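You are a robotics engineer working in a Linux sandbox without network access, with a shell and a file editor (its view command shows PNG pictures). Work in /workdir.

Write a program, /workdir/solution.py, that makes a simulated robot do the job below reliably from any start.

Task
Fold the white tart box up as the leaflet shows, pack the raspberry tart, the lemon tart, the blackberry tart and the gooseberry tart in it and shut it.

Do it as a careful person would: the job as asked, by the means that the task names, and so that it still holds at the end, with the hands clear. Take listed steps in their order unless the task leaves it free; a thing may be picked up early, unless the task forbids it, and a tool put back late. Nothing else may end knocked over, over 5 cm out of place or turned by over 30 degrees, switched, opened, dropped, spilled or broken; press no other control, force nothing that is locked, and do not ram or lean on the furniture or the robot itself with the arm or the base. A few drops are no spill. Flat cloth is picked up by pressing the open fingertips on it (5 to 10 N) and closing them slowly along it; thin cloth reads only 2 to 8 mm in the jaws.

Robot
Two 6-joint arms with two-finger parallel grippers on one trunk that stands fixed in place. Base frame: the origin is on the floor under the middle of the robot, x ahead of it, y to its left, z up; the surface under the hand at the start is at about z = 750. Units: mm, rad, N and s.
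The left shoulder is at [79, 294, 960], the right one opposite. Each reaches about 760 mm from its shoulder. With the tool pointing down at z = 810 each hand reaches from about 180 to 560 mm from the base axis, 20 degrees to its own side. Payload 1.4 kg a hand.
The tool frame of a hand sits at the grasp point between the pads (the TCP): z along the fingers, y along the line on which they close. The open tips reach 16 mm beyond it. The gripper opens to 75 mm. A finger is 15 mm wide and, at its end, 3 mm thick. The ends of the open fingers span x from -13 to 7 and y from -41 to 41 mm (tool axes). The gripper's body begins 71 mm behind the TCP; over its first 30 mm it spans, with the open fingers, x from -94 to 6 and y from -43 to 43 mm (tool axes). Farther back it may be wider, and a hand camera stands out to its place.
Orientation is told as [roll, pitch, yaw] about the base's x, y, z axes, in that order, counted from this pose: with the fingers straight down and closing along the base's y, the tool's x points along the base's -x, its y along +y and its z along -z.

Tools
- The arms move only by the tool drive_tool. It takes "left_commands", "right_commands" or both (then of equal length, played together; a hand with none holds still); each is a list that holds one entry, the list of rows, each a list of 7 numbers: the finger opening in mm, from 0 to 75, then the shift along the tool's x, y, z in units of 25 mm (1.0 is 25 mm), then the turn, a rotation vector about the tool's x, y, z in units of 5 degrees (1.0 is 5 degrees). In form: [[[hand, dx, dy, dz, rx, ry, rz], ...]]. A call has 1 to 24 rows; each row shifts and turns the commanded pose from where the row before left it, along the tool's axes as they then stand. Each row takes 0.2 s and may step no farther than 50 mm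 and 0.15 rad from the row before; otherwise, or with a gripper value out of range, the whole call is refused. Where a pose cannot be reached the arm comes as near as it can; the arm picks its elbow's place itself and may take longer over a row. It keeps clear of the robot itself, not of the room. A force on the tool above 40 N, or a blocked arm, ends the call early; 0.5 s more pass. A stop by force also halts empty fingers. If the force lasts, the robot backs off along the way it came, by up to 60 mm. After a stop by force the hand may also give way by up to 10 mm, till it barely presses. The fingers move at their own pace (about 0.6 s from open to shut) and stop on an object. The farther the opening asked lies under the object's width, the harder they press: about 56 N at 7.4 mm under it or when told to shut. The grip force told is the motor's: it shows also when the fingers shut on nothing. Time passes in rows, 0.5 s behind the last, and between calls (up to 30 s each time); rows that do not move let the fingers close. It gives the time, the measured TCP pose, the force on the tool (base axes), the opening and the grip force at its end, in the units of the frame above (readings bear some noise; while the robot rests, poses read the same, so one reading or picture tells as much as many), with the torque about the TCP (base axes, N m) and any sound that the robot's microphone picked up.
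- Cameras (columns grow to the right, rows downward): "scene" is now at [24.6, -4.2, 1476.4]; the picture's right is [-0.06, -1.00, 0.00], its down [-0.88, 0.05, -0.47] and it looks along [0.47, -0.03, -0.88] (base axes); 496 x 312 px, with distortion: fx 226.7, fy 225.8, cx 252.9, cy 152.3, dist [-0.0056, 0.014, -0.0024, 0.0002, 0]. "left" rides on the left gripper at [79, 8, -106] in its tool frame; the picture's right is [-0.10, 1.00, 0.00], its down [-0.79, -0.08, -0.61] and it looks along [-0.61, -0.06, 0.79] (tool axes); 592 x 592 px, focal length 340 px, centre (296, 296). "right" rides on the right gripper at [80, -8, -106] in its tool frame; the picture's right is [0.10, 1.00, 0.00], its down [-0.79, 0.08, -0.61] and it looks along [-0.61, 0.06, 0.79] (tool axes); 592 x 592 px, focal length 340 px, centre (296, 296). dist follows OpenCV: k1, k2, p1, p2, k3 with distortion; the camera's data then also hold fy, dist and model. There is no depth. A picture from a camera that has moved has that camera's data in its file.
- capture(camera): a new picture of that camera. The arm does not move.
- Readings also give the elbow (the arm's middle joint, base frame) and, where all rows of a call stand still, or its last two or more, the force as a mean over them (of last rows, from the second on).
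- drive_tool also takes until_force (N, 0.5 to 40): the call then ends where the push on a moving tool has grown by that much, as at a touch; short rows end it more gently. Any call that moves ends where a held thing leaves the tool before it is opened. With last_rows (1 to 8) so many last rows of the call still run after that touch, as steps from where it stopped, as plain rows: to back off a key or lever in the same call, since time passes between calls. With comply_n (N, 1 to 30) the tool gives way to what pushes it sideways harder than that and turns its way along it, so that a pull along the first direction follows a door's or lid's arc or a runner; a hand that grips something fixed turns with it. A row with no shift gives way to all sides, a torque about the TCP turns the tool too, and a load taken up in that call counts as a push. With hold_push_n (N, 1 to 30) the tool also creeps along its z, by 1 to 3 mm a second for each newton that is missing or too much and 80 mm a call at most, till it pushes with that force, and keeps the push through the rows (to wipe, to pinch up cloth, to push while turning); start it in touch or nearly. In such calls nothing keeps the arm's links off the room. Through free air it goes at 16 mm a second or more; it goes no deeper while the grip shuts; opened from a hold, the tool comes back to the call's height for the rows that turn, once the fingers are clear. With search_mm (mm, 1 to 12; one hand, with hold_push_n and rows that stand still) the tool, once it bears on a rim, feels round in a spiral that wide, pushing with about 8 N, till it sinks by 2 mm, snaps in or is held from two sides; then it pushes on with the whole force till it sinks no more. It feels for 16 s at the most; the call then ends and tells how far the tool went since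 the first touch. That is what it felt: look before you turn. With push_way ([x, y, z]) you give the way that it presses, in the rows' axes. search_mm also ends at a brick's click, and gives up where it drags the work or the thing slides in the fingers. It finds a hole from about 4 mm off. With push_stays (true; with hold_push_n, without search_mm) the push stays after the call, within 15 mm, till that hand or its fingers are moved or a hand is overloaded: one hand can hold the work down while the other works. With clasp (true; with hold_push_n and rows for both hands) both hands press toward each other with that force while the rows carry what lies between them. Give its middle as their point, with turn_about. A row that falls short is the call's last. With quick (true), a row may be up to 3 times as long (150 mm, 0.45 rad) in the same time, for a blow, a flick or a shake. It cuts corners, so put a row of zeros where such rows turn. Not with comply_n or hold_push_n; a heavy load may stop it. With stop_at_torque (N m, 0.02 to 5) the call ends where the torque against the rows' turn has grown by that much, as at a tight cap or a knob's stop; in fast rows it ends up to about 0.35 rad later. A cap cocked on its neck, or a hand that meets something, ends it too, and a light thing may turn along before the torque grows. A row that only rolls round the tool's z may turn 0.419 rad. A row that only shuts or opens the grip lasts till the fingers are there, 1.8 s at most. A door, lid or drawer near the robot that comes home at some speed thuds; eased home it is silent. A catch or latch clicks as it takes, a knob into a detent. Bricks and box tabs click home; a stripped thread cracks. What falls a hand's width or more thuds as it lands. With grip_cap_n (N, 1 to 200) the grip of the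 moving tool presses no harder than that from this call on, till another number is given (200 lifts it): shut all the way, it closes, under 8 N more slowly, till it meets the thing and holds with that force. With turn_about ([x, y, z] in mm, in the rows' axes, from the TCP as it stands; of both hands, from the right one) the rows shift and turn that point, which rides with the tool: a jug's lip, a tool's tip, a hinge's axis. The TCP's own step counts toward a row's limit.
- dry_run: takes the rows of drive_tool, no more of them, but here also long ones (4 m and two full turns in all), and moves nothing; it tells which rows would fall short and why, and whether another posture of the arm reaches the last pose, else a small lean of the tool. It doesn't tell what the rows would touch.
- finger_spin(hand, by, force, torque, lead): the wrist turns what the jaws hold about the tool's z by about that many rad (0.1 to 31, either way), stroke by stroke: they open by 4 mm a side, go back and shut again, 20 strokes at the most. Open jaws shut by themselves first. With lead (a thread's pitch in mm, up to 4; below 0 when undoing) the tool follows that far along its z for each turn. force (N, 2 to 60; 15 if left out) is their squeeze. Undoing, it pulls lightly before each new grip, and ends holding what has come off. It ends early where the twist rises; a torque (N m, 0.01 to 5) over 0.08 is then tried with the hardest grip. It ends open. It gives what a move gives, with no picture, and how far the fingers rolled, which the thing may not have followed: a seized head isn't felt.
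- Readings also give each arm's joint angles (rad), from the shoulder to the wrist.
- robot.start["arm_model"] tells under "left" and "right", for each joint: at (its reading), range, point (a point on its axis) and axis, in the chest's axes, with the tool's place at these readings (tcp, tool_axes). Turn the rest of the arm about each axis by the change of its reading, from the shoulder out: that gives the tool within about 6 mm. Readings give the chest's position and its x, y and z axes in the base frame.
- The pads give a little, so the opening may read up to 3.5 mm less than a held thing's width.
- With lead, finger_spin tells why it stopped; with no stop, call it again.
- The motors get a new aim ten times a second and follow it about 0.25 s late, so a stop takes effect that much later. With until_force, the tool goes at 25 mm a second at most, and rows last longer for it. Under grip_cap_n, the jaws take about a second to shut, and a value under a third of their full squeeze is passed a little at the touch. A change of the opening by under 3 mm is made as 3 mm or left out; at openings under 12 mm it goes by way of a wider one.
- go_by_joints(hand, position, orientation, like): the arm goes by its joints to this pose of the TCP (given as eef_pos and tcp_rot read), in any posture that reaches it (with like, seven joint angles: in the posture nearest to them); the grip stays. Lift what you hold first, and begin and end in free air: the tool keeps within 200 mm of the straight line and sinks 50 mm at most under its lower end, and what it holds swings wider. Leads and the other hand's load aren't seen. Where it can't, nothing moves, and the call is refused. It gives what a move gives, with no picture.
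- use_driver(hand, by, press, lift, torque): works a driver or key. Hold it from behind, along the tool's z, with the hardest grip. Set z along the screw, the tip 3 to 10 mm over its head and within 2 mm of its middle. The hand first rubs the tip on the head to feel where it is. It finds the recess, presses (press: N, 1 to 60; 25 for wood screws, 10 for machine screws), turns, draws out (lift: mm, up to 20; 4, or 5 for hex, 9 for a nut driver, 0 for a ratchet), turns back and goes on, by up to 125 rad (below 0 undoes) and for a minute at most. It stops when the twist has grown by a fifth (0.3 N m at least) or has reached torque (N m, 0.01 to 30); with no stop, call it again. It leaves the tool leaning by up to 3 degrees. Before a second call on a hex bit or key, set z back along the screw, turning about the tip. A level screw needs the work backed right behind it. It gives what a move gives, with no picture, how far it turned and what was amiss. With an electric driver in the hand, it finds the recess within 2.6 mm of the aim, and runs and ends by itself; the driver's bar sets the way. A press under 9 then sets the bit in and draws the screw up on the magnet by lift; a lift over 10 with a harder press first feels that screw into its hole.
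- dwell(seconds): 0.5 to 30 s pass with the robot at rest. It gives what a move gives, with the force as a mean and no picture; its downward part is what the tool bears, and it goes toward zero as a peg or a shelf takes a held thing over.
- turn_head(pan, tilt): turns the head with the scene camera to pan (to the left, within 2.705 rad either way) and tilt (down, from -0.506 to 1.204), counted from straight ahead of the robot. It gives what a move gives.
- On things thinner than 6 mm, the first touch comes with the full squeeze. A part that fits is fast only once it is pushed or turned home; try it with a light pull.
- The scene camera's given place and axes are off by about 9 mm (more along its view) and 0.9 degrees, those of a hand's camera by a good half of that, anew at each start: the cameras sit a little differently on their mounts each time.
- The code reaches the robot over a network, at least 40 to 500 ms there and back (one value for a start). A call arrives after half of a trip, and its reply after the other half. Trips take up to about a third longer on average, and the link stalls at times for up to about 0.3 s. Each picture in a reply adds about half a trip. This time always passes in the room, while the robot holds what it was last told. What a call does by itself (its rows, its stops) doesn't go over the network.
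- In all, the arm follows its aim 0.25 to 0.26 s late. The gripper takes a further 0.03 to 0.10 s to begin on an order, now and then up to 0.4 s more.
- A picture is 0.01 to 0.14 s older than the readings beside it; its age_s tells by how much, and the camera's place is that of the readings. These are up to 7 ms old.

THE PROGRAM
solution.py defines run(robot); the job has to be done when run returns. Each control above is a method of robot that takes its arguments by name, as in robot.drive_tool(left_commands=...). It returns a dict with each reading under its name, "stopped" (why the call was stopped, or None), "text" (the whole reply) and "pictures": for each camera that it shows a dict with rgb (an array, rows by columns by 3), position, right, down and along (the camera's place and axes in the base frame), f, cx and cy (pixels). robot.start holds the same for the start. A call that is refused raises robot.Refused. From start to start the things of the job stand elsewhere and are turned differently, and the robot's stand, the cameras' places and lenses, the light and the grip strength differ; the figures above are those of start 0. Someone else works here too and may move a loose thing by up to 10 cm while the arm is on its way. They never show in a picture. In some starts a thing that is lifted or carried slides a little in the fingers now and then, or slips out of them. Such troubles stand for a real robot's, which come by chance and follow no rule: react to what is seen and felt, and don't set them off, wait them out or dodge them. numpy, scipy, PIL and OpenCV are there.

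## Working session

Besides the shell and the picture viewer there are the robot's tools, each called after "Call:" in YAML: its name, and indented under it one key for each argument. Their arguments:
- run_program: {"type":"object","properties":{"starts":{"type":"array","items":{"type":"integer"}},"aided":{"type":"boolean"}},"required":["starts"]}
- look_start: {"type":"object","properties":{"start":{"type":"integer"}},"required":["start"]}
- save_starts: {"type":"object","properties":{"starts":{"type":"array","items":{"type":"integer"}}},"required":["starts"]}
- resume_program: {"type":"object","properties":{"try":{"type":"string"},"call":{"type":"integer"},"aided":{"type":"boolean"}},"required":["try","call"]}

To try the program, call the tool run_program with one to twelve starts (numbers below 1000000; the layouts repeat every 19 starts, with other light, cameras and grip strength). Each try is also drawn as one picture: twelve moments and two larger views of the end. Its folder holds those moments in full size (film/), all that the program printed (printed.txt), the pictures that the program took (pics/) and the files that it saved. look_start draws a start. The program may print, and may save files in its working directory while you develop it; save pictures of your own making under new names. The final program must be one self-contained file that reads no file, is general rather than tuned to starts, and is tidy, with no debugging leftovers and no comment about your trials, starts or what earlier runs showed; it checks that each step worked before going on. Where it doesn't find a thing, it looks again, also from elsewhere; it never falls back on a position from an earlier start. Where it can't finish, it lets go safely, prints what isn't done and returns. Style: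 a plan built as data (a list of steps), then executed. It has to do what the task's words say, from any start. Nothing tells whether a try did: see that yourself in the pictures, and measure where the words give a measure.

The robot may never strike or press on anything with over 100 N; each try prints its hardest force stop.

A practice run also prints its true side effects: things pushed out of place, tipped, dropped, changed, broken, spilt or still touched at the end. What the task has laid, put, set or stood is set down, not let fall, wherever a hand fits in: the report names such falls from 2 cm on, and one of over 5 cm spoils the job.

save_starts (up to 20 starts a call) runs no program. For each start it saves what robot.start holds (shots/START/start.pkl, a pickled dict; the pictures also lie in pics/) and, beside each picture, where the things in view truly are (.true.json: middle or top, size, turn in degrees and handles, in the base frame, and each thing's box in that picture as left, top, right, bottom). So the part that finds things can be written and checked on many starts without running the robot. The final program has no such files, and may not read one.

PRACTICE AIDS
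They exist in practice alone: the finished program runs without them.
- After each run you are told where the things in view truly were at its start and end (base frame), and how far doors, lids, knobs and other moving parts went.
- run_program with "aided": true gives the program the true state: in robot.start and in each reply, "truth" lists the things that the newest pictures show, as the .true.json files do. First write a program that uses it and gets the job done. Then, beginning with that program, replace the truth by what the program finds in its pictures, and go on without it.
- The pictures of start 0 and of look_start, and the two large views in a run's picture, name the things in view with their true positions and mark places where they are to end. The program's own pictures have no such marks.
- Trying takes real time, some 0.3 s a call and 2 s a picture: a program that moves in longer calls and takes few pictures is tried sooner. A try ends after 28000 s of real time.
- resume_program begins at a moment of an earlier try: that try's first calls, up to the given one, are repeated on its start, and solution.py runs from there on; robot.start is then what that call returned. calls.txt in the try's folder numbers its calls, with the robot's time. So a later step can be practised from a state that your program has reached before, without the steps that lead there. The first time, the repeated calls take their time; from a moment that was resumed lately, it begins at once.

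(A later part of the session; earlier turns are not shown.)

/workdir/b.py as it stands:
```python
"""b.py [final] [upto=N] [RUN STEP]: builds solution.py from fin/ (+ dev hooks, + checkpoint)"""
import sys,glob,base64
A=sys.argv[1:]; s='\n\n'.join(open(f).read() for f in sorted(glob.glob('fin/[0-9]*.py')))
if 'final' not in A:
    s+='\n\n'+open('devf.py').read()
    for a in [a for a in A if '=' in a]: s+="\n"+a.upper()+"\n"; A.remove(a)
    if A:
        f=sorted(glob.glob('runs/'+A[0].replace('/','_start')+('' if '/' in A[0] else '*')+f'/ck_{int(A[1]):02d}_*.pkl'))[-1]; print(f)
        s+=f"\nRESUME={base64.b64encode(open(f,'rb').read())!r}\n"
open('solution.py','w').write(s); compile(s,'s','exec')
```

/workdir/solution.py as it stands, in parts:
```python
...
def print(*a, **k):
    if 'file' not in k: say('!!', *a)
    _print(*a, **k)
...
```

```bash
cd /workdir; cat fin/7_holds.py; sed -n '1,94p;226,443p' fin/8_steps.py
```

```text
# ---------------------------------------------------------------- holding and placing the box

GRIP_DEPTH = 27
ON_TABLE = np.array([(x, y, 0) for x, y in oblong(-90, 90, -120, 120)])
BASE = np.array([(x, y, 0) for x, y in oblong(-75, 75, -90, 70)])


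class Grip:
    """A hold on a panel's faces: where along its crease, how far from it, the fingers' lean and which way round."""

    def __init__(self, name, along, depth, lean, flip):
        panel = PANELS[name]
        self.name, self.along, self.depth, self.lean, self.flip = name, along, depth, lean, flip
        self.tip = panel.hinge + panel.axis * along + panel.out * depth
        ahead, across = -panel.out * cos(lean) - panel.axis * sin(lean), EZ * flip
        self.rotation = np.c_[np.cross(across, ahead), across, ahead]

    def on(self, shape, width=0, press=0):
        return Pose(shape.point(self.name, self.tip), shape.places[self.name][0] @ self.rotation, width, -press * EZ)

    def around(self, shape, held, width):
        """Open jaws that stand as for the shape held, but with the panel as it is between them."""
        panel = PANELS[self.name]
        middle = self.tip + panel.out * (panel.length - self.depth) / 2
        return self.on(held, width).but(shift=shape.point(self.name, middle) - held.point(self.name, middle))


def grips(name, alongs, leans, depth=GRIP_DEPTH):
    return [Grip(name, along, depth, lean, flip) for along, lean, flip in product(alongs, leans, (1, -1))]


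def blend(first, last, share):
    return Shape({name: first[name] + (last[name] - first[name]) * share for name in PANELS})


def lid_laid_flat(shape):
    return shape.but(dict.fromkeys(HINGES, 0))


def grip_options(shape, candidates, stages, width, cost=0.0, hand="right"):
    """Ways to take a panel and lead it through the stages; each has the poses to come, to hold and to leave."""
    name = candidates[0].name
    paths = []
    for grip in candidates:
        around = grip.around(shape, stages[0], width)
        paths.append([around.back(55), around] + [grip.on(stage) for stage in stages] + [grip.on(stages[-1], 34).back(45)])
    balls = np.array([[pose.balls() for pose in path] for path in paths])
    coming = np.minimum(shape.gap(balls[:, :2]).min(1), shape.gap((balls[:, 0] + 2 * balls[:, 1]) / 3))
    holding = np.min([stage.gap(balls[:, 2 + i], family(name)) for i, stage in enumerate(stages)], 0)
    return [Option(hand, cost + abs(grip.lean) % 90 / 25 + abs(grip.along) / 40 + max(0, 10 - before) + 2 * max(0, 3 - after),
                   path, (grip, stages))
            for grip, path, before, after in zip(candidates, paths, coming, holding) if before > 2 and after > -3]


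def choose(rig, options, places=None):
    if not options:
        raise Trouble("there is no room for the hand")
    return options[rig.worth(places or [rig.box], options).min(0).argmax()]


def take(rig, option):
    """Takes hold of a panel, and checks that the card is in the jaws."""
    hand, grip, (hover, around, held), planned = option.hand, option.detail[0], option.poses[:3], rig.shape
    rig.travel(hand, hover)
    seen = rig.expect_box(hand)
    rig.arms[hand].offset = rig.arms[hand].offset - rig.box.rotation @ (grip.on(seen).tip - grip.on(planned).tip)
    rig.go(hand, hover, around, speed=10)
    rig.go(hand, around.but(width=20), around.but(width=20), around.toward(held, 0.3).but(width=14),
           around.toward(held, 0.6).but(width=0), held, speed=8, rest=4, cap=200)
    for squeeze in (45, 34):
        if rig.reply[hand + "_gripper_force"] < 30:
            rig.go(hand, held, rest=3, cap=squeeze)
    if not 1.0 < rig.width(hand) < 6.0:
        raise Trouble(f"the {grip.name} is not in the jaws")
    rig.arms[hand].holding = True


def leave(rig, hand, pose, width=40):
    rig.go(hand, pose, speed=15)
    rig.arms[hand].holding = False
    rig.go(hand, pose.but(width=14), pose.but(width=width), pose.but(width=width), pose.but(width=width).back(55), speed=15)


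def lead(rig, hand, grip, first, last, step, press=0):
    """Turns the panel in the jaws from one shape of the card to another."""
    count = int(abs(last[grip.name] - first[grip.name]) / step) + 2
    rig.go(hand, *(grip.on(blend(first, last, share), press=press) for share in np.linspace(0, 1, count)), speed=15)


def between(first, last, share):
    return Frame(*(first.values + (last.values - first.values) * share))


def carry(rig, hand, place):
    """Slides the box to a place by the wall that is in the jaws."""
    if place.distance(rig.box) > 1:
        held = rig.goal(hand).but(push=np.zeros(3))
        path = [held.seen_from(rig.box, between(rig.box, place, share)) for share in np.linspace(0.2, 1, 5)]
        rig.go(hand, *path, speed=12, spin=3, rest=1)
        rig.box = place


def free_space(rig, places, ground):
    """How clear of other things the card lies at each place, and how far these points of it are on the table."""
    points = np.r_[rig.shape.edges()[0][::4], lid_laid_flat(rig.shape).edges()[0][2::4]]
    balls = np.array([np.c_[place.world(points), np.zeros(len(points))] for place in places])
    depth = rig.room.depth[rig.room.cells(np.array([place.world(ground) for place in places]))].min(1)
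    return np.min([rig.room.gap(balls) - 8, body_gap(balls), depth], 0)


def best_place(rig, demands, hint, pull=0.02, ground=ON_TABLE):
    """A place for the box at which each list of options has a good one: where it is, or else near the hint."""
    if not all(demands):
        raise Trouble("there is no room for the hand")
    hint = Frame(*hint)
    places = [Frame(*(hint.values + change))
              for change in product(spread_of(120, 15), spread_of(175, 25), spread_of(40, 8))]
    space = free_space(rig, places, ground)
    losses = pull * np.array([place.distance(hint) for place in places]) + np.interp(space, (-100, 0, 12), (336, 12, 0))

    def worth(place):
        worths = [rig.worth([place], options).max() for options in demands]
        return min(worths) + 0.1 * (np.mean(worths) - min(worths))

    def scraping(place):
        on_the_way = free_space(rig, [between(rig.box, place, share) for share in np.linspace(0, 1, 9)], ground)
        return 3 * max(0, min(on_the_way[0], on_the_way[-1], 6) - on_the_way.min())

    bound = min(AT_EASE - min(option.cost for option in options) for options in demands)
    off_table = max(0, -rig.room.depth[rig.room.cells(rig.box.world(ground))].min())
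    best, top = rig.box, worth(rig.box) - pull * rig.box.distance(hint) - 3 * off_table + 5
    for i in np.argsort(losses)[:1500]:
        if bound - losses[i] <= top:
            break
        if (score := worth(places[i]) - losses[i]) > top and (score := score - scraping(places[i])) > top:
            best, top = places[i], score
    return best


def side_options(rig, sides, leans=range(-40, 41, 20)):
    """Ways to take the box by a side wall that stands."""
    depth, options = GRIP_DEPTH + 8 * bool(rig.packed), []
    for side in sides:
        if rig.shape[side] > 30:
            options += grip_options(rig.shape, grips(side, (-45, -20, 0, 20, 45), leans, depth),
                                    [rig.shape.but({side: 90})], 56, abs(rig.shape[side] - 90) / 10)
    return options


def let_side_go(rig, hand, grip):
    """Opens the jaws on a side wall while they follow it to where it springs."""
    if rig.shape[grip.name] > 70:
        rig.shape = rig.shape.but({grip.name: 88})
        return leave(rig, hand, grip.on(rig.shape))
    rig.arms[hand].holding = False
    held, around = rig.goal(hand), grip.around(rig.shape, rig.shape.but({grip.name: 90}), 50)
    rig.go(hand, *(held.toward(around, share).but(width=width) for share, width in ((0.3, 0), (0.6, 6), (0.9, 10), (1, 14))),
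           around, around, around.back(45), speed=15)


def bring(rig, place):
    """Moves the box to a place, with a new hold on the way if need be."""
    for _ in range(3):
        if place.distance(rig.box) < 20:
            return
        options = side_options(rig, SIDES)
        options += [option._replace(hand="left", cost=option.cost + 6) for option in options]
        for share in (1, 0.65, 0.35):
            goal = between(rig.box, place, share)
            option = choose(rig, options, [rig.box, goal])
            if rig.comfort([rig.box, goal], [option]).min() > 4:
                break
        rig.park(OTHER[option.hand])
        take(rig, option)
        carry(rig, option.hand, goal)
        let_side_go(rig, option.hand, option.detail[0])
        rig.inspect({})


def arrange(rig, demands, hint, pull=0.02, ground=ON_TABLE):
    bring(rig, best_place(rig, demands, hint, pull, ground))


def take_side_to(rig, options, hint, pull=0.02):
    """Takes a side wall and slides the box by it to where the option goes well; gives that option."""
    place = best_place(rig, [options], hint, pull)
    there = rig.worth([place], options)[0]
    here = rig.worth([rig.box], [option._replace(poses=option.poses[:3]) for option in options])[0]
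    if np.minimum(here, there).max() < min(there.max() - 4, 8):
        bring(rig, place)
        here = rig.worth([rig.box], [option._replace(poses=option.poses[:3]) for option in options])[0]
    option = options[np.minimum(here, there).argmax()]
    rig.park(OTHER[option.hand])
    take(rig, option)
    carry(rig, option.hand, place)
    return option


def beside(rig, options, busy, part=slice(None), place=None):
    """The options, burdened by how near they come to the other arm while that goes through the option busy."""
    theirs = rig.arm_balls(busy, place).reshape(-1, 4)
    return [option._replace(cost=option.cost + max(0, 45 - gap_between(rig.arm_balls(option, place)[part], theirs).min()))
            for option in options]


def pin(rig, option, force):
    """Holds the card down with the finger tips."""
    hover, spot = option.poses
    if np.linalg.norm(rig.goal(option.hand).tip - spot.tip) > 12 or not rig.goal(option.hand).push.any():
        unpin(rig, option.hand)
        rig.travel(option.hand, hover)
        rig.go(option.hand, spot.but(shift=15 * EZ), speed=15)
        rig.go(option.hand, spot, spot.but(push=-force * EZ), speed=6, rest=1)


def unpin(rig, hand, lift=45):
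    if rig.goal(hand).push.any():
        pose = rig.goal(hand).but(push=np.zeros(3))
        rig.go(hand, pose, pose.but(shift=lift * EZ), speed=12)
# ---------------------------------------------------------------- getting ready


def find_tarts(rig, view):
    """Finds the baking sheet and the tarts that are not packed yet in the head's picture."""
    discs = [disc for disc in find_discs(view, np.array([420, 0]), 450, TABLE + RIM, 0.26)
             if rig.room.depth[rig.room.cells(disc.middle)] > -20]

    def tarts_round(middle):
        near = [disc for disc in discs if np.linalg.norm(disc.middle - middle) < 85]
        return sum(max((likeness(disc, name) for disc in near), default=0) for name in FILLINGS)

    if rig.sheet is None:
        if not discs:
            raise Trouble("there are no tarts to be seen")
        middles = [(one.middle + other.middle) / 2 for one, other in product(discs, discs)]
        rig.sheet, rig.tarts = rig.room.find_sheet(view, Frame(*max(middles, key=tarts_round)[:2], 0)), {}
    seen = name_tarts(discs, dict.fromkeys(FILLINGS, rig.sheet.origin) | rig.all_tarts())
    rig.tarts |= {name: middle for name, middle in seen.items() if name not in rig.packed}
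    rig.sort_things()


def find_things(rig):
    """Finds the flat blank, the table and the tarts."""
    rig.park(*HANDS)
    for pan, swing in ((-0.1, 60), (-0.35, 180), (0.15, 180)):
        rig.call("turn_head", pan=pan, tilt=1.1)
        rig.room = rig.eye = rig.sheet = None
        with suppress(Trouble):
            find_tarts(rig, rig.survey(reach=260, swing=swing))
            if len(rig.tarts) == len(FILLINGS):
                return
    raise Trouble("the blank and the four tarts are not all to be seen")


def viewpoints(rig, hand):
    """Six poses, all turned differently, from which a hand's camera sees the flat blank."""
    chance, foot = np.random.default_rng(1 + rig.attempt), rig.box.local(rig.arms[hand].chain.points[0])
    for spin in np.linspace(-80, 80, 6):
        options = []
        for x, y, lean, pitch, roll, slant, far in chance.uniform((-70, -170, 0, -10, -20, 17, 190),
                                                                 (70, 150, 25, 15, 20, 40, 320), (60, 7)):
            facing = np.degrees(np.arctan2(y - foot[1], x - foot[0]))
            rotation = attitude(facing, lean) @ DOWN @ about(EZ, spin) @ about(EX, roll) @ attitude(0, pitch)
            tip = np.array([x, y, 0]) - rotation @ (far * np.array([-sin(slant), 0, cos(slant)]) + CAMERA)
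            if tip[2] > 55:
                options.append(Option(hand, far / 100, [Pose(tip, rotation, 75)]))
        best = options[(np.minimum(rig.comfort([rig.box], options, 35)[0], 30) - [one.cost for one in options]).argmax()]
        yield best.poses[0]


def see_blank(view, box, shape):
    """Fits the flat blank in a picture whose camera may lean by some degrees more than it is read."""
    (eye, axes), fits = view.pose, []
    for lean, way in [(0, 0), *product([4], (0, 180, 60, 240, 120, 300))]:
        view.pose, view.spread = (eye, about((cos(way), sin(way), 0), lean) @ axes), np.repeat([0.05, 12.0], 3)
        fit = align(view, box, shape, 70, 14)
        view.pose, view.spread = fit.pose, np.repeat([0.1, 30.0], 3)
        fits.append(Fit(view, fit.box, shape, [0.01] * 3).refine(6, 4, 2, 2))
        if fits[-1].share > 0.93 and fits[-1].length > 300:
            break
    return max(fits, key=Fit.support)


def calibrate(rig):
    """Learns where the hands and cameras truly are, from pictures of the flat blank."""
    rig.eye = None
    rig.survey()
    guess = rig.box
    for hand in HANDS[::-1]:
        arm, pictures = rig.arms[hand], []
        arm.sightings, tints = [], []
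        for pose in viewpoints(rig, hand):
            rig.travel(hand, pose)
            view = rig.view(hand)
            pictures.append(view.rgb)
            fit = see_blank(view, guess, rig.shape)
            if fit.share > 0.75 and fit.length > 250:
                arm.add_sighting(arm.joints(rig.reply), fit)
                tints.append((view.wood, view.white))
        pixels = find_finger_tips(pictures)
        arm.tips = None if pixels is None else ((view.focal, view.centre), pixels, rig.width(hand))
        rig.park(hand)
        if len(arm.sightings) < 3:
            raise Trouble(f"the {hand} hand has seen too little of the blank")
        rig.tints[hand] = np.median(tints, 0)
    view = rig.survey()
    if rig.box.distance(guess) > 8:
        raise Trouble("the blank has moved")
    rig.box = fit_errors(list(rig.arms.values()), guess)
    view.spread = np.repeat([0.02, 12.0], 3)
    rig.eye = Fit(view, rig.box, rig.shape, [0.01] * 3).refine(30, 20, 12, 7, 4, 4).pose
    find_tarts(rig, rig.survey(reach=10, swing=2))



def ear_options(rig, ear):
    """Holds on an ear from above. Where the fingers widen toward the crease, they keep farther from it."""
    side, up = PANELS[ear].parent, PANELS[ear].axis @ PANELS[PANELS[ear].parent].out
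    top, depth, lean = (140, 35, 90) if "front" in ear else (149, 39, 80)
    stages = [rig.shape.but({side: 90, ear: angle}) for angle in (max(0, rig.shape[ear]), 45, 90, top, rest_after(top))]
    holds = [Grip(ear, 8 * up, 33, 90 * up, up), Grip(ear, 8 * up, depth, lean * up, -up)]
    return grip_options(rig.shape, holds, stages, 50)


def fold_ears(rig, ears):
    """Turns the ears in while the left hand keeps the blank from spinning."""
    ears, pins, hint = [ear for ear in ears if rig.shape[ear] < 60], [], (390, -260, 0)
    for x, heading, lean, roll in product((-55, 0, 55), range(45, 151, 15), (30, 45, 53), (90, 270)):
        spot = Pose((x, 174, 4.5), about(EZ, heading) @ about(EY, lean) @ attitude(roll))
        pins.append(Option("left", abs(x) / 30 + (lean > 50), [spot.but(shift=40 * EZ), spot]))
    holds = [ear_options(rig, ear) for ear in ears]
    helpers = [beside(rig, pins, choose(rig, options, [Frame(*hint)]), place=Frame(*hint)) for options in holds]
    arrange(rig, holds + helpers, hint)
    pinned = None
    for ear in ears:
        option = choose(rig, ear_options(rig, ear))
        grip, stages = option.detail
        spot = choose(rig, beside(rig, [one._replace(cost=-6) if one.poses is pinned else one for one in pins], option))
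        if spot.poses is not pinned:
            rig.park("right")
            unpin(rig, "left")
            pin(rig, spot, 8)
            pinned = spot.poses
        take(rig, option)
        lead(rig, "right", grip, stages[0], stages[3], 5.5)
        rig.pause(7)
        lead(rig, "right", grip, stages[3], stages[4], 6)
        leave(rig, "right", grip.on(stages[4]), 30)
        rig.shape = rig.shape.but({ear: stages[4][ear]})
    unpin(rig, "left")
    rig.inspect(dict.fromkeys(ears, (50, 100)))


# ---------------------------------------------------------------- the front and back walls

HEMMED = dict.fromkeys(("front wall", "far front ear", "near front ear", *SIDES), 89.5) | {"wall top": 81, "inner wall": 99}
SPRUNG = {"front wall": 50, "wall top": 50, "inner wall": 60}


def tipping(first, wall, top):
    """The hand's way as it tips the box. It bears down only once it is over the wall, lest the box turn in the jaws."""
    panel, poses = PANELS[wall], []
    for share in np.linspace(0, 1, top // 5 + 1):
        tilt = about(panel.axis, -top * share)
        lift, press = np.interp(share, (0, 0.1, 0.55, 0.8), (0, 7, 7, 0)), np.interp(share, (0.7, 0.95), (0, 6))
        poses.append(Pose(panel.hinge + tilt @ (first.tip - panel.hinge) + lift * EZ, tilt @ first.rotation, 0, -press * EZ))
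    return poses


def tip_box(rig, wall, top, side_angle, rest, hint):
    """Creases a wall by tipping the box onto it against the table."""
    options, lying = [], Shape({name: rig.shape[name] for name in family("lid")[1:]})
    for option in side_options(rig, ["near side"], range(-50, 51, 5)):
        grip = option.detail[0]
        path = tipping(grip.on(rig.shape.but({"near side": side_angle})), wall, top)
        lever = (PANELS[wall].hinge - path[0].tip) @ PANELS[wall].out
        if lever < 75 and lying.gap(path[-1].balls()) > 4:
            options.append(Option(option.hand, option.cost + (lever - 45) / 4,
                                  option.poses[:3] + path[3::3] + path[-1:], (grip, path)))
    hand, _, _, (grip, path) = take_side_to(rig, options, hint, 0.04)
    rig.go(hand, path[0], spin=3)
    rig.go(hand, *path[:len(path) // 2], spin=4, speed=10)
    rig.go(hand, *path[len(path) // 2:], spin=4, speed=10)
    rig.pause(8)
    rig.go(hand, *path[::-1], spin=5, speed=15)
    let_side_go(rig, hand, grip)
    rig.shape = rig.shape.but({wall: rest})
    rig.inspect({wall: (0, 60)})


def on_inner_wall(wall, top, inner, depth):
    """A point on the outside of the inner wall, and the way into it, with the three front creases at these angles."""
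    shape = Shape({"front wall": wall, "wall top": top, "inner wall": inner})
    return shape.point("inner wall", (0, PANELS["inner wall"].hinge[1] + depth, 0)), shape.places["inner wall"][0][:, 2]


def hemming(slope):
    """The left hand with its fingers pointing down and by slope toward the box's back."""
    return about(EX, -slope) @ attitude(0, 22)


PINCHED = Pose((0, 88, 16), hemming(-3), 12)


def softening(wall, inset):
    """The shut fingers raise the front wall, bend the wall top over the ears and draw it back to bend it further."""
    poses = []
    for *place, slope, force, down in (
            (wall - 10, 0, 0, 26, 50, 0, 0), (wall + 8, 1, 1, 28, 50, 1, 0), (68, 3, 3, 32, 50, 2, 0),
            (90, 6, 5, 34, 50, 2, 0), (90, 32, 10, 35, 45, 3, 0), (88, 58, 12, 34, 40, 3, 1), (80, 80, 10, 32, 35, 1, 4),
            (65, 95, 7, 30, 35, 0, 5), (50, 106, 4, 28, 35, 0, 6), (38, 114, 2, 26, 35, 0, 6)):
        spot, inward = on_inner_wall(*place)
        poses.append(Pose(spot - 2 * inward - inset * EY, hemming(slope), 0, force * inward - down * EZ))
    return [poses[0].but(shift=(0, 35, 60)), poses[0].but(shift=(0, 30, 12))] + poses


def closing():
    """The lower finger stands the front wall up; only then the upper one turns the inner wall down past the ears."""
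    def pose(y, z, slope, width, force):
        return Pose((0, y, z) - hemming(slope)[:, 1] * width / 2, hemming(slope), width, -force * EY)

    poses = [pose(*row) for row in ((175, 34, 60, 50, 0), (145, 27, 60, 50, 0), (112, 29, 60, 50, 1), (93, 31, 58, 50, 2))]
    for top, inner, depth, height in ((64, 2, 28, 31), (78, 3, 28, 31), (90, 8, 28, 30), (90, 32, 32, 24), (90, 58, 39, 16)):
        _, inside, above = on_inner_wall(90, top, inner, depth)[0] - (0, 93, height)
        poses.append(pose(93, height, np.degrees(np.arctan2(above, -inside)), np.hypot(inside, above), 1.5))
    return poses


def seat_tabs(rig):
    """Pinches the double wall. Rolling the jaws one way lifts the tabs over the base, and the other way sinks them."""
    rig.go("left", PINCHED, speed=2)
    rig.go("left", PINCHED.but(width=0), rest=4)
    for slope in (4, 12):
        if rig.width("left") > 13:
            rig.go("left", Pose(PINCHED.tip, hemming(slope)), spin=3, rest=3)
    doubled = rig.width("left") < 15
    rig.go("left", Pose(PINCHED.tip, hemming(-6)), spin=3, rest=10)
    for squeeze, lower in ((25, 0), (15, 0), (10, 1), (7, 2), (4, 3)):
        rig.go("left", PINCHED.but(width=0, shift=-lower * EZ), rest=5, cap=squeeze)
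    rig.go("left", PINCHED.but(width=16, shift=-lower * EZ), rest=2, cap=200)
    rig.go("left", PINCHED.but(width=60), rest=2)
    rig.go("left", PINCHED.but(width=60, shift=58 * EZ), speed=12)
    if doubled and rig.clicks < 2:
        top = PINCHED.but(tip=(0, 88, 51), width=4)
        rig.go("left", top.but(shift=12 * EZ), rest=3)
        rig.go("left", top, *(top.but(push=(0, sideways, -10)) for sideways in (0, 3, -3, 3, 0)), top, speed=4)
    rig.go("left", PINCHED.but(width=60, shift=83 * EZ), speed=12)


def pin_for_hem(rig):
    """Sets the box where the left hand can work on the front wall, and holds its base down with the right."""
    work = Option("left", 0, softening(45, 0) + closing() + [PINCHED, PINCHED.but(shift=85 * EZ)])
    spots = [Pose((0, y, CARD), about(EX, lean) @ attitude(yaw))
             for y, yaw, lean in product((-45, -25), range(0, 360, 45), (0, 15, 30))]
    pins = [Option("right", 40 * (1 + spot.rotation[2, 2]), [spot.but(shift=75 * EZ), spot])
            for spot in spots if rig.shape.gap(spot.balls()[6:], ["base"]) > 10]
    arrange(rig, [[work], pins], (380, -185, -10), 0.08)
    rig.park("left")
    pin(rig, choose(rig, beside(rig, pins, work)), 12)


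def bend_wall_top(rig):
    """Creases the wall top, so that it gives before the inner wall does. Each new attempt reaches further in."""
    pin_for_hem(rig)
    path = softening(min(rig.shape["front wall"], 50), 3 * rig.attempt)
    rig.travel("left", path[0])
    rig.go("left", *path[1:3], speed=8, cap=200)
    rig.go("left", *path[3:], speed=4)
    rig.pause(7)
    free = path[-1].but(push=np.zeros(3))
    rig.go("left", free, free.but(shift=(0, 15, 25)), free.but(shift=(0, 45, 40)), speed=6)
    rig.shape = rig.shape.but({"front wall": 44, "wall top": 60})
    unpin(rig, "right", 80)
    rig.inspect({"front wall": (28, 64), "wall top": (10, 82)}, 20, 6)


def hem(rig):
    """Turns the wall top and the inner wall over the ears and pinches them down until both tabs click."""
    pin_for_hem(rig)
    if rig.shape["front wall"] > 75:
        rig.travel("left", PINCHED.but(width=50, shift=60 * EZ))
        rig.go("left", PINCHED.but(width=50), speed=8, cap=200)
    else:
        path = closing()
        rig.travel("left", path[0])
        rig.go("left", path[1], speed=8, cap=200)
        rig.go("left", *path[2:4], speed=4)
        rig.go("left", *path[4:], speed=3, spin=3)
        rig.pause(2)
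    rig.shape = rig.shape.but(HEMMED)
    seat_tabs(rig)
    unpin(rig, "right", 80)
    if rig.clicks < 2:
        rig.shape = rig.shape.but({} if rig.clicks else SPRUNG)
        raise Trouble("the tabs have not both clicked")
    rig.locked = HEMMED


# ---------------------------------------------------------------- the lid's wings and flap

WINGS = ("near wing", "far wing")
WING_PIN, FLAP_FOLD = 45, 111


def raise_back_wall(rig):
    tip_box(rig, "back wall", 90, 90, 30, (380, -100, -10))


def fold_flap(rig, name, top, hint):
    """Takes a wing or the flap by its faces, in the air, and turns it to the angle top."""
    shape, options = rig.shape, []
    toward_flap = np.sign(PANELS[name].axis @ -EY)
    alongs = [toward_flap * along for along in (-30, -5, 20, 40)] if toward_flap else (-45, 0, 45)
    candidates = grips(name, alongs, range(-60, 61, 12), 18)
    for ahead, raised in product((0, 15, 30), (-8, 0, 15, 30)):
        first = shape.but({name: shape[name] + ahead})
        last = shape.but({name: top + 4, "back wall": shape["back wall"] + raised})
        stages = [first, blend(first, last, 0.5), last, shape.but({name: max(rest_after(top) + 3, first[name])})]
        options += grip_options(shape, candidates, stages, 72, ahead / 8 + abs(raised) / 6)
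    arrange(rig, [options], hint, 0.015, BASE)
    option = choose(rig, options)
    grip, stages = option.detail
    rig.park("left")
    take(rig, option)
    lead(rig, "right", grip, stages[0], stages[2], 5)
    rig.pause(8)
    lead(rig, "right", grip, stages[2], stages[3], 7)
    leave(rig, "right", grip.on(stages[3]), 30)
    rig.shape = rig.shape.but({name: rest_after(top)})
    rig.inspect({name: (0, max(rest_after(top), shape[name]) + 14)})
```

```bash
cd /workdir; python3 b.py final; python3 - <<'EOF'
import ast,re,collections
s=open('/workdir/solution.py').read(); t=ast.parse(s)
uses=collections.Counter(re.findall(r'[A-Za-z_]\w*',s))
for n in ast.walk(t):
    if isinstance(n,(ast.FunctionDef,ast.ClassDef)) and uses[n.name]<2: print('unused def',n.name)
    if isinstance(n,ast.Name) and isinstance(n.ctx,ast.Store) and uses[n.id]<2: print('unused name',n.id)
    if isinstance(n,ast.Attribute) and isinstance(n.ctx,ast.Store) and uses[n.attr]<2: print('unused attr',n.attr)
    if isinstance(n,ast.alias) and uses[n.asname or n.name]<2: print('unused import',n.name)
    if isinstance(n,ast.FunctionDef):
        src=ast.unparse(n); u=collections.Counter(re.findall(r'[A-Za-z_]\w*',src))
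        for a in n.args.args:
            if u[a.arg]<2 and a.arg!='self': print('unused arg',n.name,a.arg)
        for m in ast.walk(n):
            if isinstance(m,ast.Name) and isinstance(m.ctx,ast.Store) and u[m.id]<2 and m.id!='_': print('unused local',n.name,m.id)
EOF
grep -n '.\{121,\}' fin/*.py | cut -c1-175; cat ed.py
```

```text
unused def run
unused def __getitem__
unused arg note_gap hand
unused arg note_gap gap
fin/2_card.py:107:        """The panels that turn a steep outer face to this point. In the table's light such a face may look like wood."""
fin/3_vision.py:27:        self.dark = cv2.dilate((bright < np.percentile(bright, 75) - 1.0).astype(np.uint8), np.ones((3, 3), np.uint8)) > 0
fin/3_vision.py:215:                trust = weight * outline.weight / (4 + 4 * (miss / max(pixels / 4, 0.8, outline.scale.mean() * 0.7)) ** 2)
fin/4_room.py:79:            scores = match(edges, rim * np.exp(2j * np.radians(yaw))) * (np.linalg.norm(points - last.origin, axis=-1) < 130)
fin/4_room.py:111:            "blackberry": ((-0.47, -0.28, 0.45), (0.14, 0.14, 0.2)), "gooseberry": ((0.06, -0.85, 0.05), (0.055, 0.25, 0.2))}
fin/4_room.py:138:    misses = np.linalg.norm((disc.tint - tint * np.c_[shares, shares, np.sqrt(shares)]) / spread, axis=1) + 1.5 * (1 - shares)
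fin/4_room.py:146:        worths[i, k] = likeness(disc, name) - np.interp(np.linalg.norm((disc.middle - last[name])[:2]), (65, 130, 220), (0, 0.13, 0.35))
fin/6_rig.py:97:            short = re.search(rf"{hand} hand out of reach(?:.*short by ([\d.]+) mm and ([\d.]+) rad)?", self.reply["text"])
fin/6_rig.py:105:                              orientation=list(self.reply[hand + "_tcp_rot"]), like=list(self.reply[hand + "_joint angles"]))
fin/6_rig.py:242:                view.hide(np.r_[self.arms[hand].true_pose(self.joints(hand))[0], 0.8 * self.width(hand) * arm.holding][None])
fin/7_holds.py:46:        paths.append([around.back(55), around] + [grip.on(stage) for stage in stages] + [grip.on(stages[-1], 34).back(45)])
fin/7_holds.py:50:    return [Option(hand, cost + abs(grip.lean) % 90 / 25 + abs(grip.along) / 40 + max(0, 10 - before) + 2 * max(0, 3 - after),
fin/7_holds.py:81:    rig.go(hand, pose.but(width=14), pose.but(width=width), pose.but(width=width), pose.but(width=width).back(55), speed=15)
fin/7_holds.py:157:    rig.go(hand, *(held.toward(around, share).but(width=width) for share, width in ((0.3, 0), (0.6, 6), (0.9, 10), (1, 14))),
fin/7_holds.py:202:    return [option._replace(cost=option.cost + max(0, 45 - gap_between(rig.arm_balls(option, place)[part], theirs).min()))
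fin/8_steps.py:48:        best = options[(np.minimum(rig.comfort([rig.box], options, 35)[0], 30) - [one.cost for one in options]).argmax()]
fin/8_steps.py:124:        return Pose(edge + self.out * (out - width / 2) + EZ * (self.length * sin(angle) - CARD - overlap), self.rotation, width)
fin/8_steps.py:151:    closing = [pinch.pose(20 + flat * (width - 75) / 4, roll, width, press=press) for width in (72, 69, *range(68, 59, -1))]
fin/8_steps.py:158:        path += [pinch.pose(inside, *pinch.span(inside, now, overlap), 0, press, 0) for now in np.arange(angle + 6, top + 1, 2)]
fin/8_steps.py:268:HEMMED = dict.fromkeys(("front wall", "far front ear", "near front ear", *SIDES), 89.5) | {"wall top": 81, "inner wall": 99}
fin/8_steps.py:278:        poses.append(Pose(panel.hinge + tilt @ (first.tip - panel.hinge) + lift * EZ, tilt @ first.rotation, 0, -press * EZ))
fin/8_steps.py:322:            (90, 6, 5, 34, 50, 2, 0), (90, 32, 10, 35, 45, 3, 0), (88, 58, 12, 34, 40, 3, 1), (80, 80, 10, 32, 35, 1, 4),
fin/8_steps.py:334:    poses = [pose(*row) for row in ((175, 34, 60, 50, 0), (145, 27, 60, 50, 0), (112, 29, 60, 50, 1), (93, 31, 58, 50, 2))]
fin/8_steps.py:335:    for top, inner, depth, height in ((64, 2, 28, 31), (78, 3, 28, 31), (90, 8, 28, 30), (90, 32, 32, 24), (90, 58, 39, 16)):
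fin/8_steps.py:461:    """The jaws' way as they fold a wing flat. Its edge keeps sliding toward the finger's tip, or it would lock there."""
fin/8_steps.py:492:            options.append(Option("right", abs(grip.along) / 12 + abs(grip.lean) / 6 + max(0, 12 - gap) / 2, poses, pinch))
fin/8_steps.py:750:        gap = min(stage.gap(pose.but(shift=-4 * stage.places["lid"][0][:, 2]).balls()) for stage, pose in zip(stages, poses))
fin/8_steps.py:758:    """Ways to stand the finger tips, better apart than together, against a wall and clear of the lid at these angles."""
fin/8_steps.py:771:    """Ways for one finger to hold the lid down while the other folds the flap until that lies flat on it, and leads it in.
fin/8_steps.py:785:            middle = lid.point("lid", (0, PANELS["flap"].hinge[1] - past + width / 2 * cos(roll), width / 2 * sin(roll)))
fin/8_steps.py:788:        options.append(Option("left", abs(sideways) / 7, [poses[0].but(shift=40 * EZ), *poses, poses[-1].but(shift=50 * EZ)]))
fin/8_steps.py:822:    fit = max((Fit(view, box, guess, [8, 8, 3], dict.fromkeys(HINGES, 5.0)).refine(20, 14, 9, 6, 4, 3) for guess in guesses),
fin/8_steps.py:838:    pairs = [(tuck, choose(rig, beside(rig, lids, tuck._replace(poses=tuck.poses[:2]), slice(-1, None)))) for tuck in tucks]
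fin/8_steps.py:891:    hand, _, (above, level), _ = choose(rig, [Option(hand, 30 * (1 + spot.rotation[2, 2]), [spot.but(shift=60 * EZ), spot])
import glob
def rep(a,b):
    fs=[f for f in glob.glob('/workdir/fin/[0-9]*.py') if a in open(f).read()]
    assert len(fs)==1 and open(fs[0]).read().count(a)==1,(len(fs),a[:70])
    s=open(fs[0]).read(); open(fs[0],'w').write(s.replace(a,b))
def redef(name,text):
    """replaces a top-level def/class or a method (name='    def x')"""
    import re
    ind=len(name)-len(name.lstrip()); pat=re.compile(r'^'+re.escape(name)+r'\b.*?(?=^\n+^ {0,%d}\S|\Z)'%ind,re.S|re.M)
    fs=[f for f in glob.glob('/workdir/fin/[0-9]*.py') if pat.search(open(f).read())]; assert len(fs)==1,(name,fs)
    s=open(fs[0]).read(); assert len(pat.findall(s))==1,name
    open(fs[0],'w').write(pat.sub(lambda m:text.strip('\n')+'\n',s))
```

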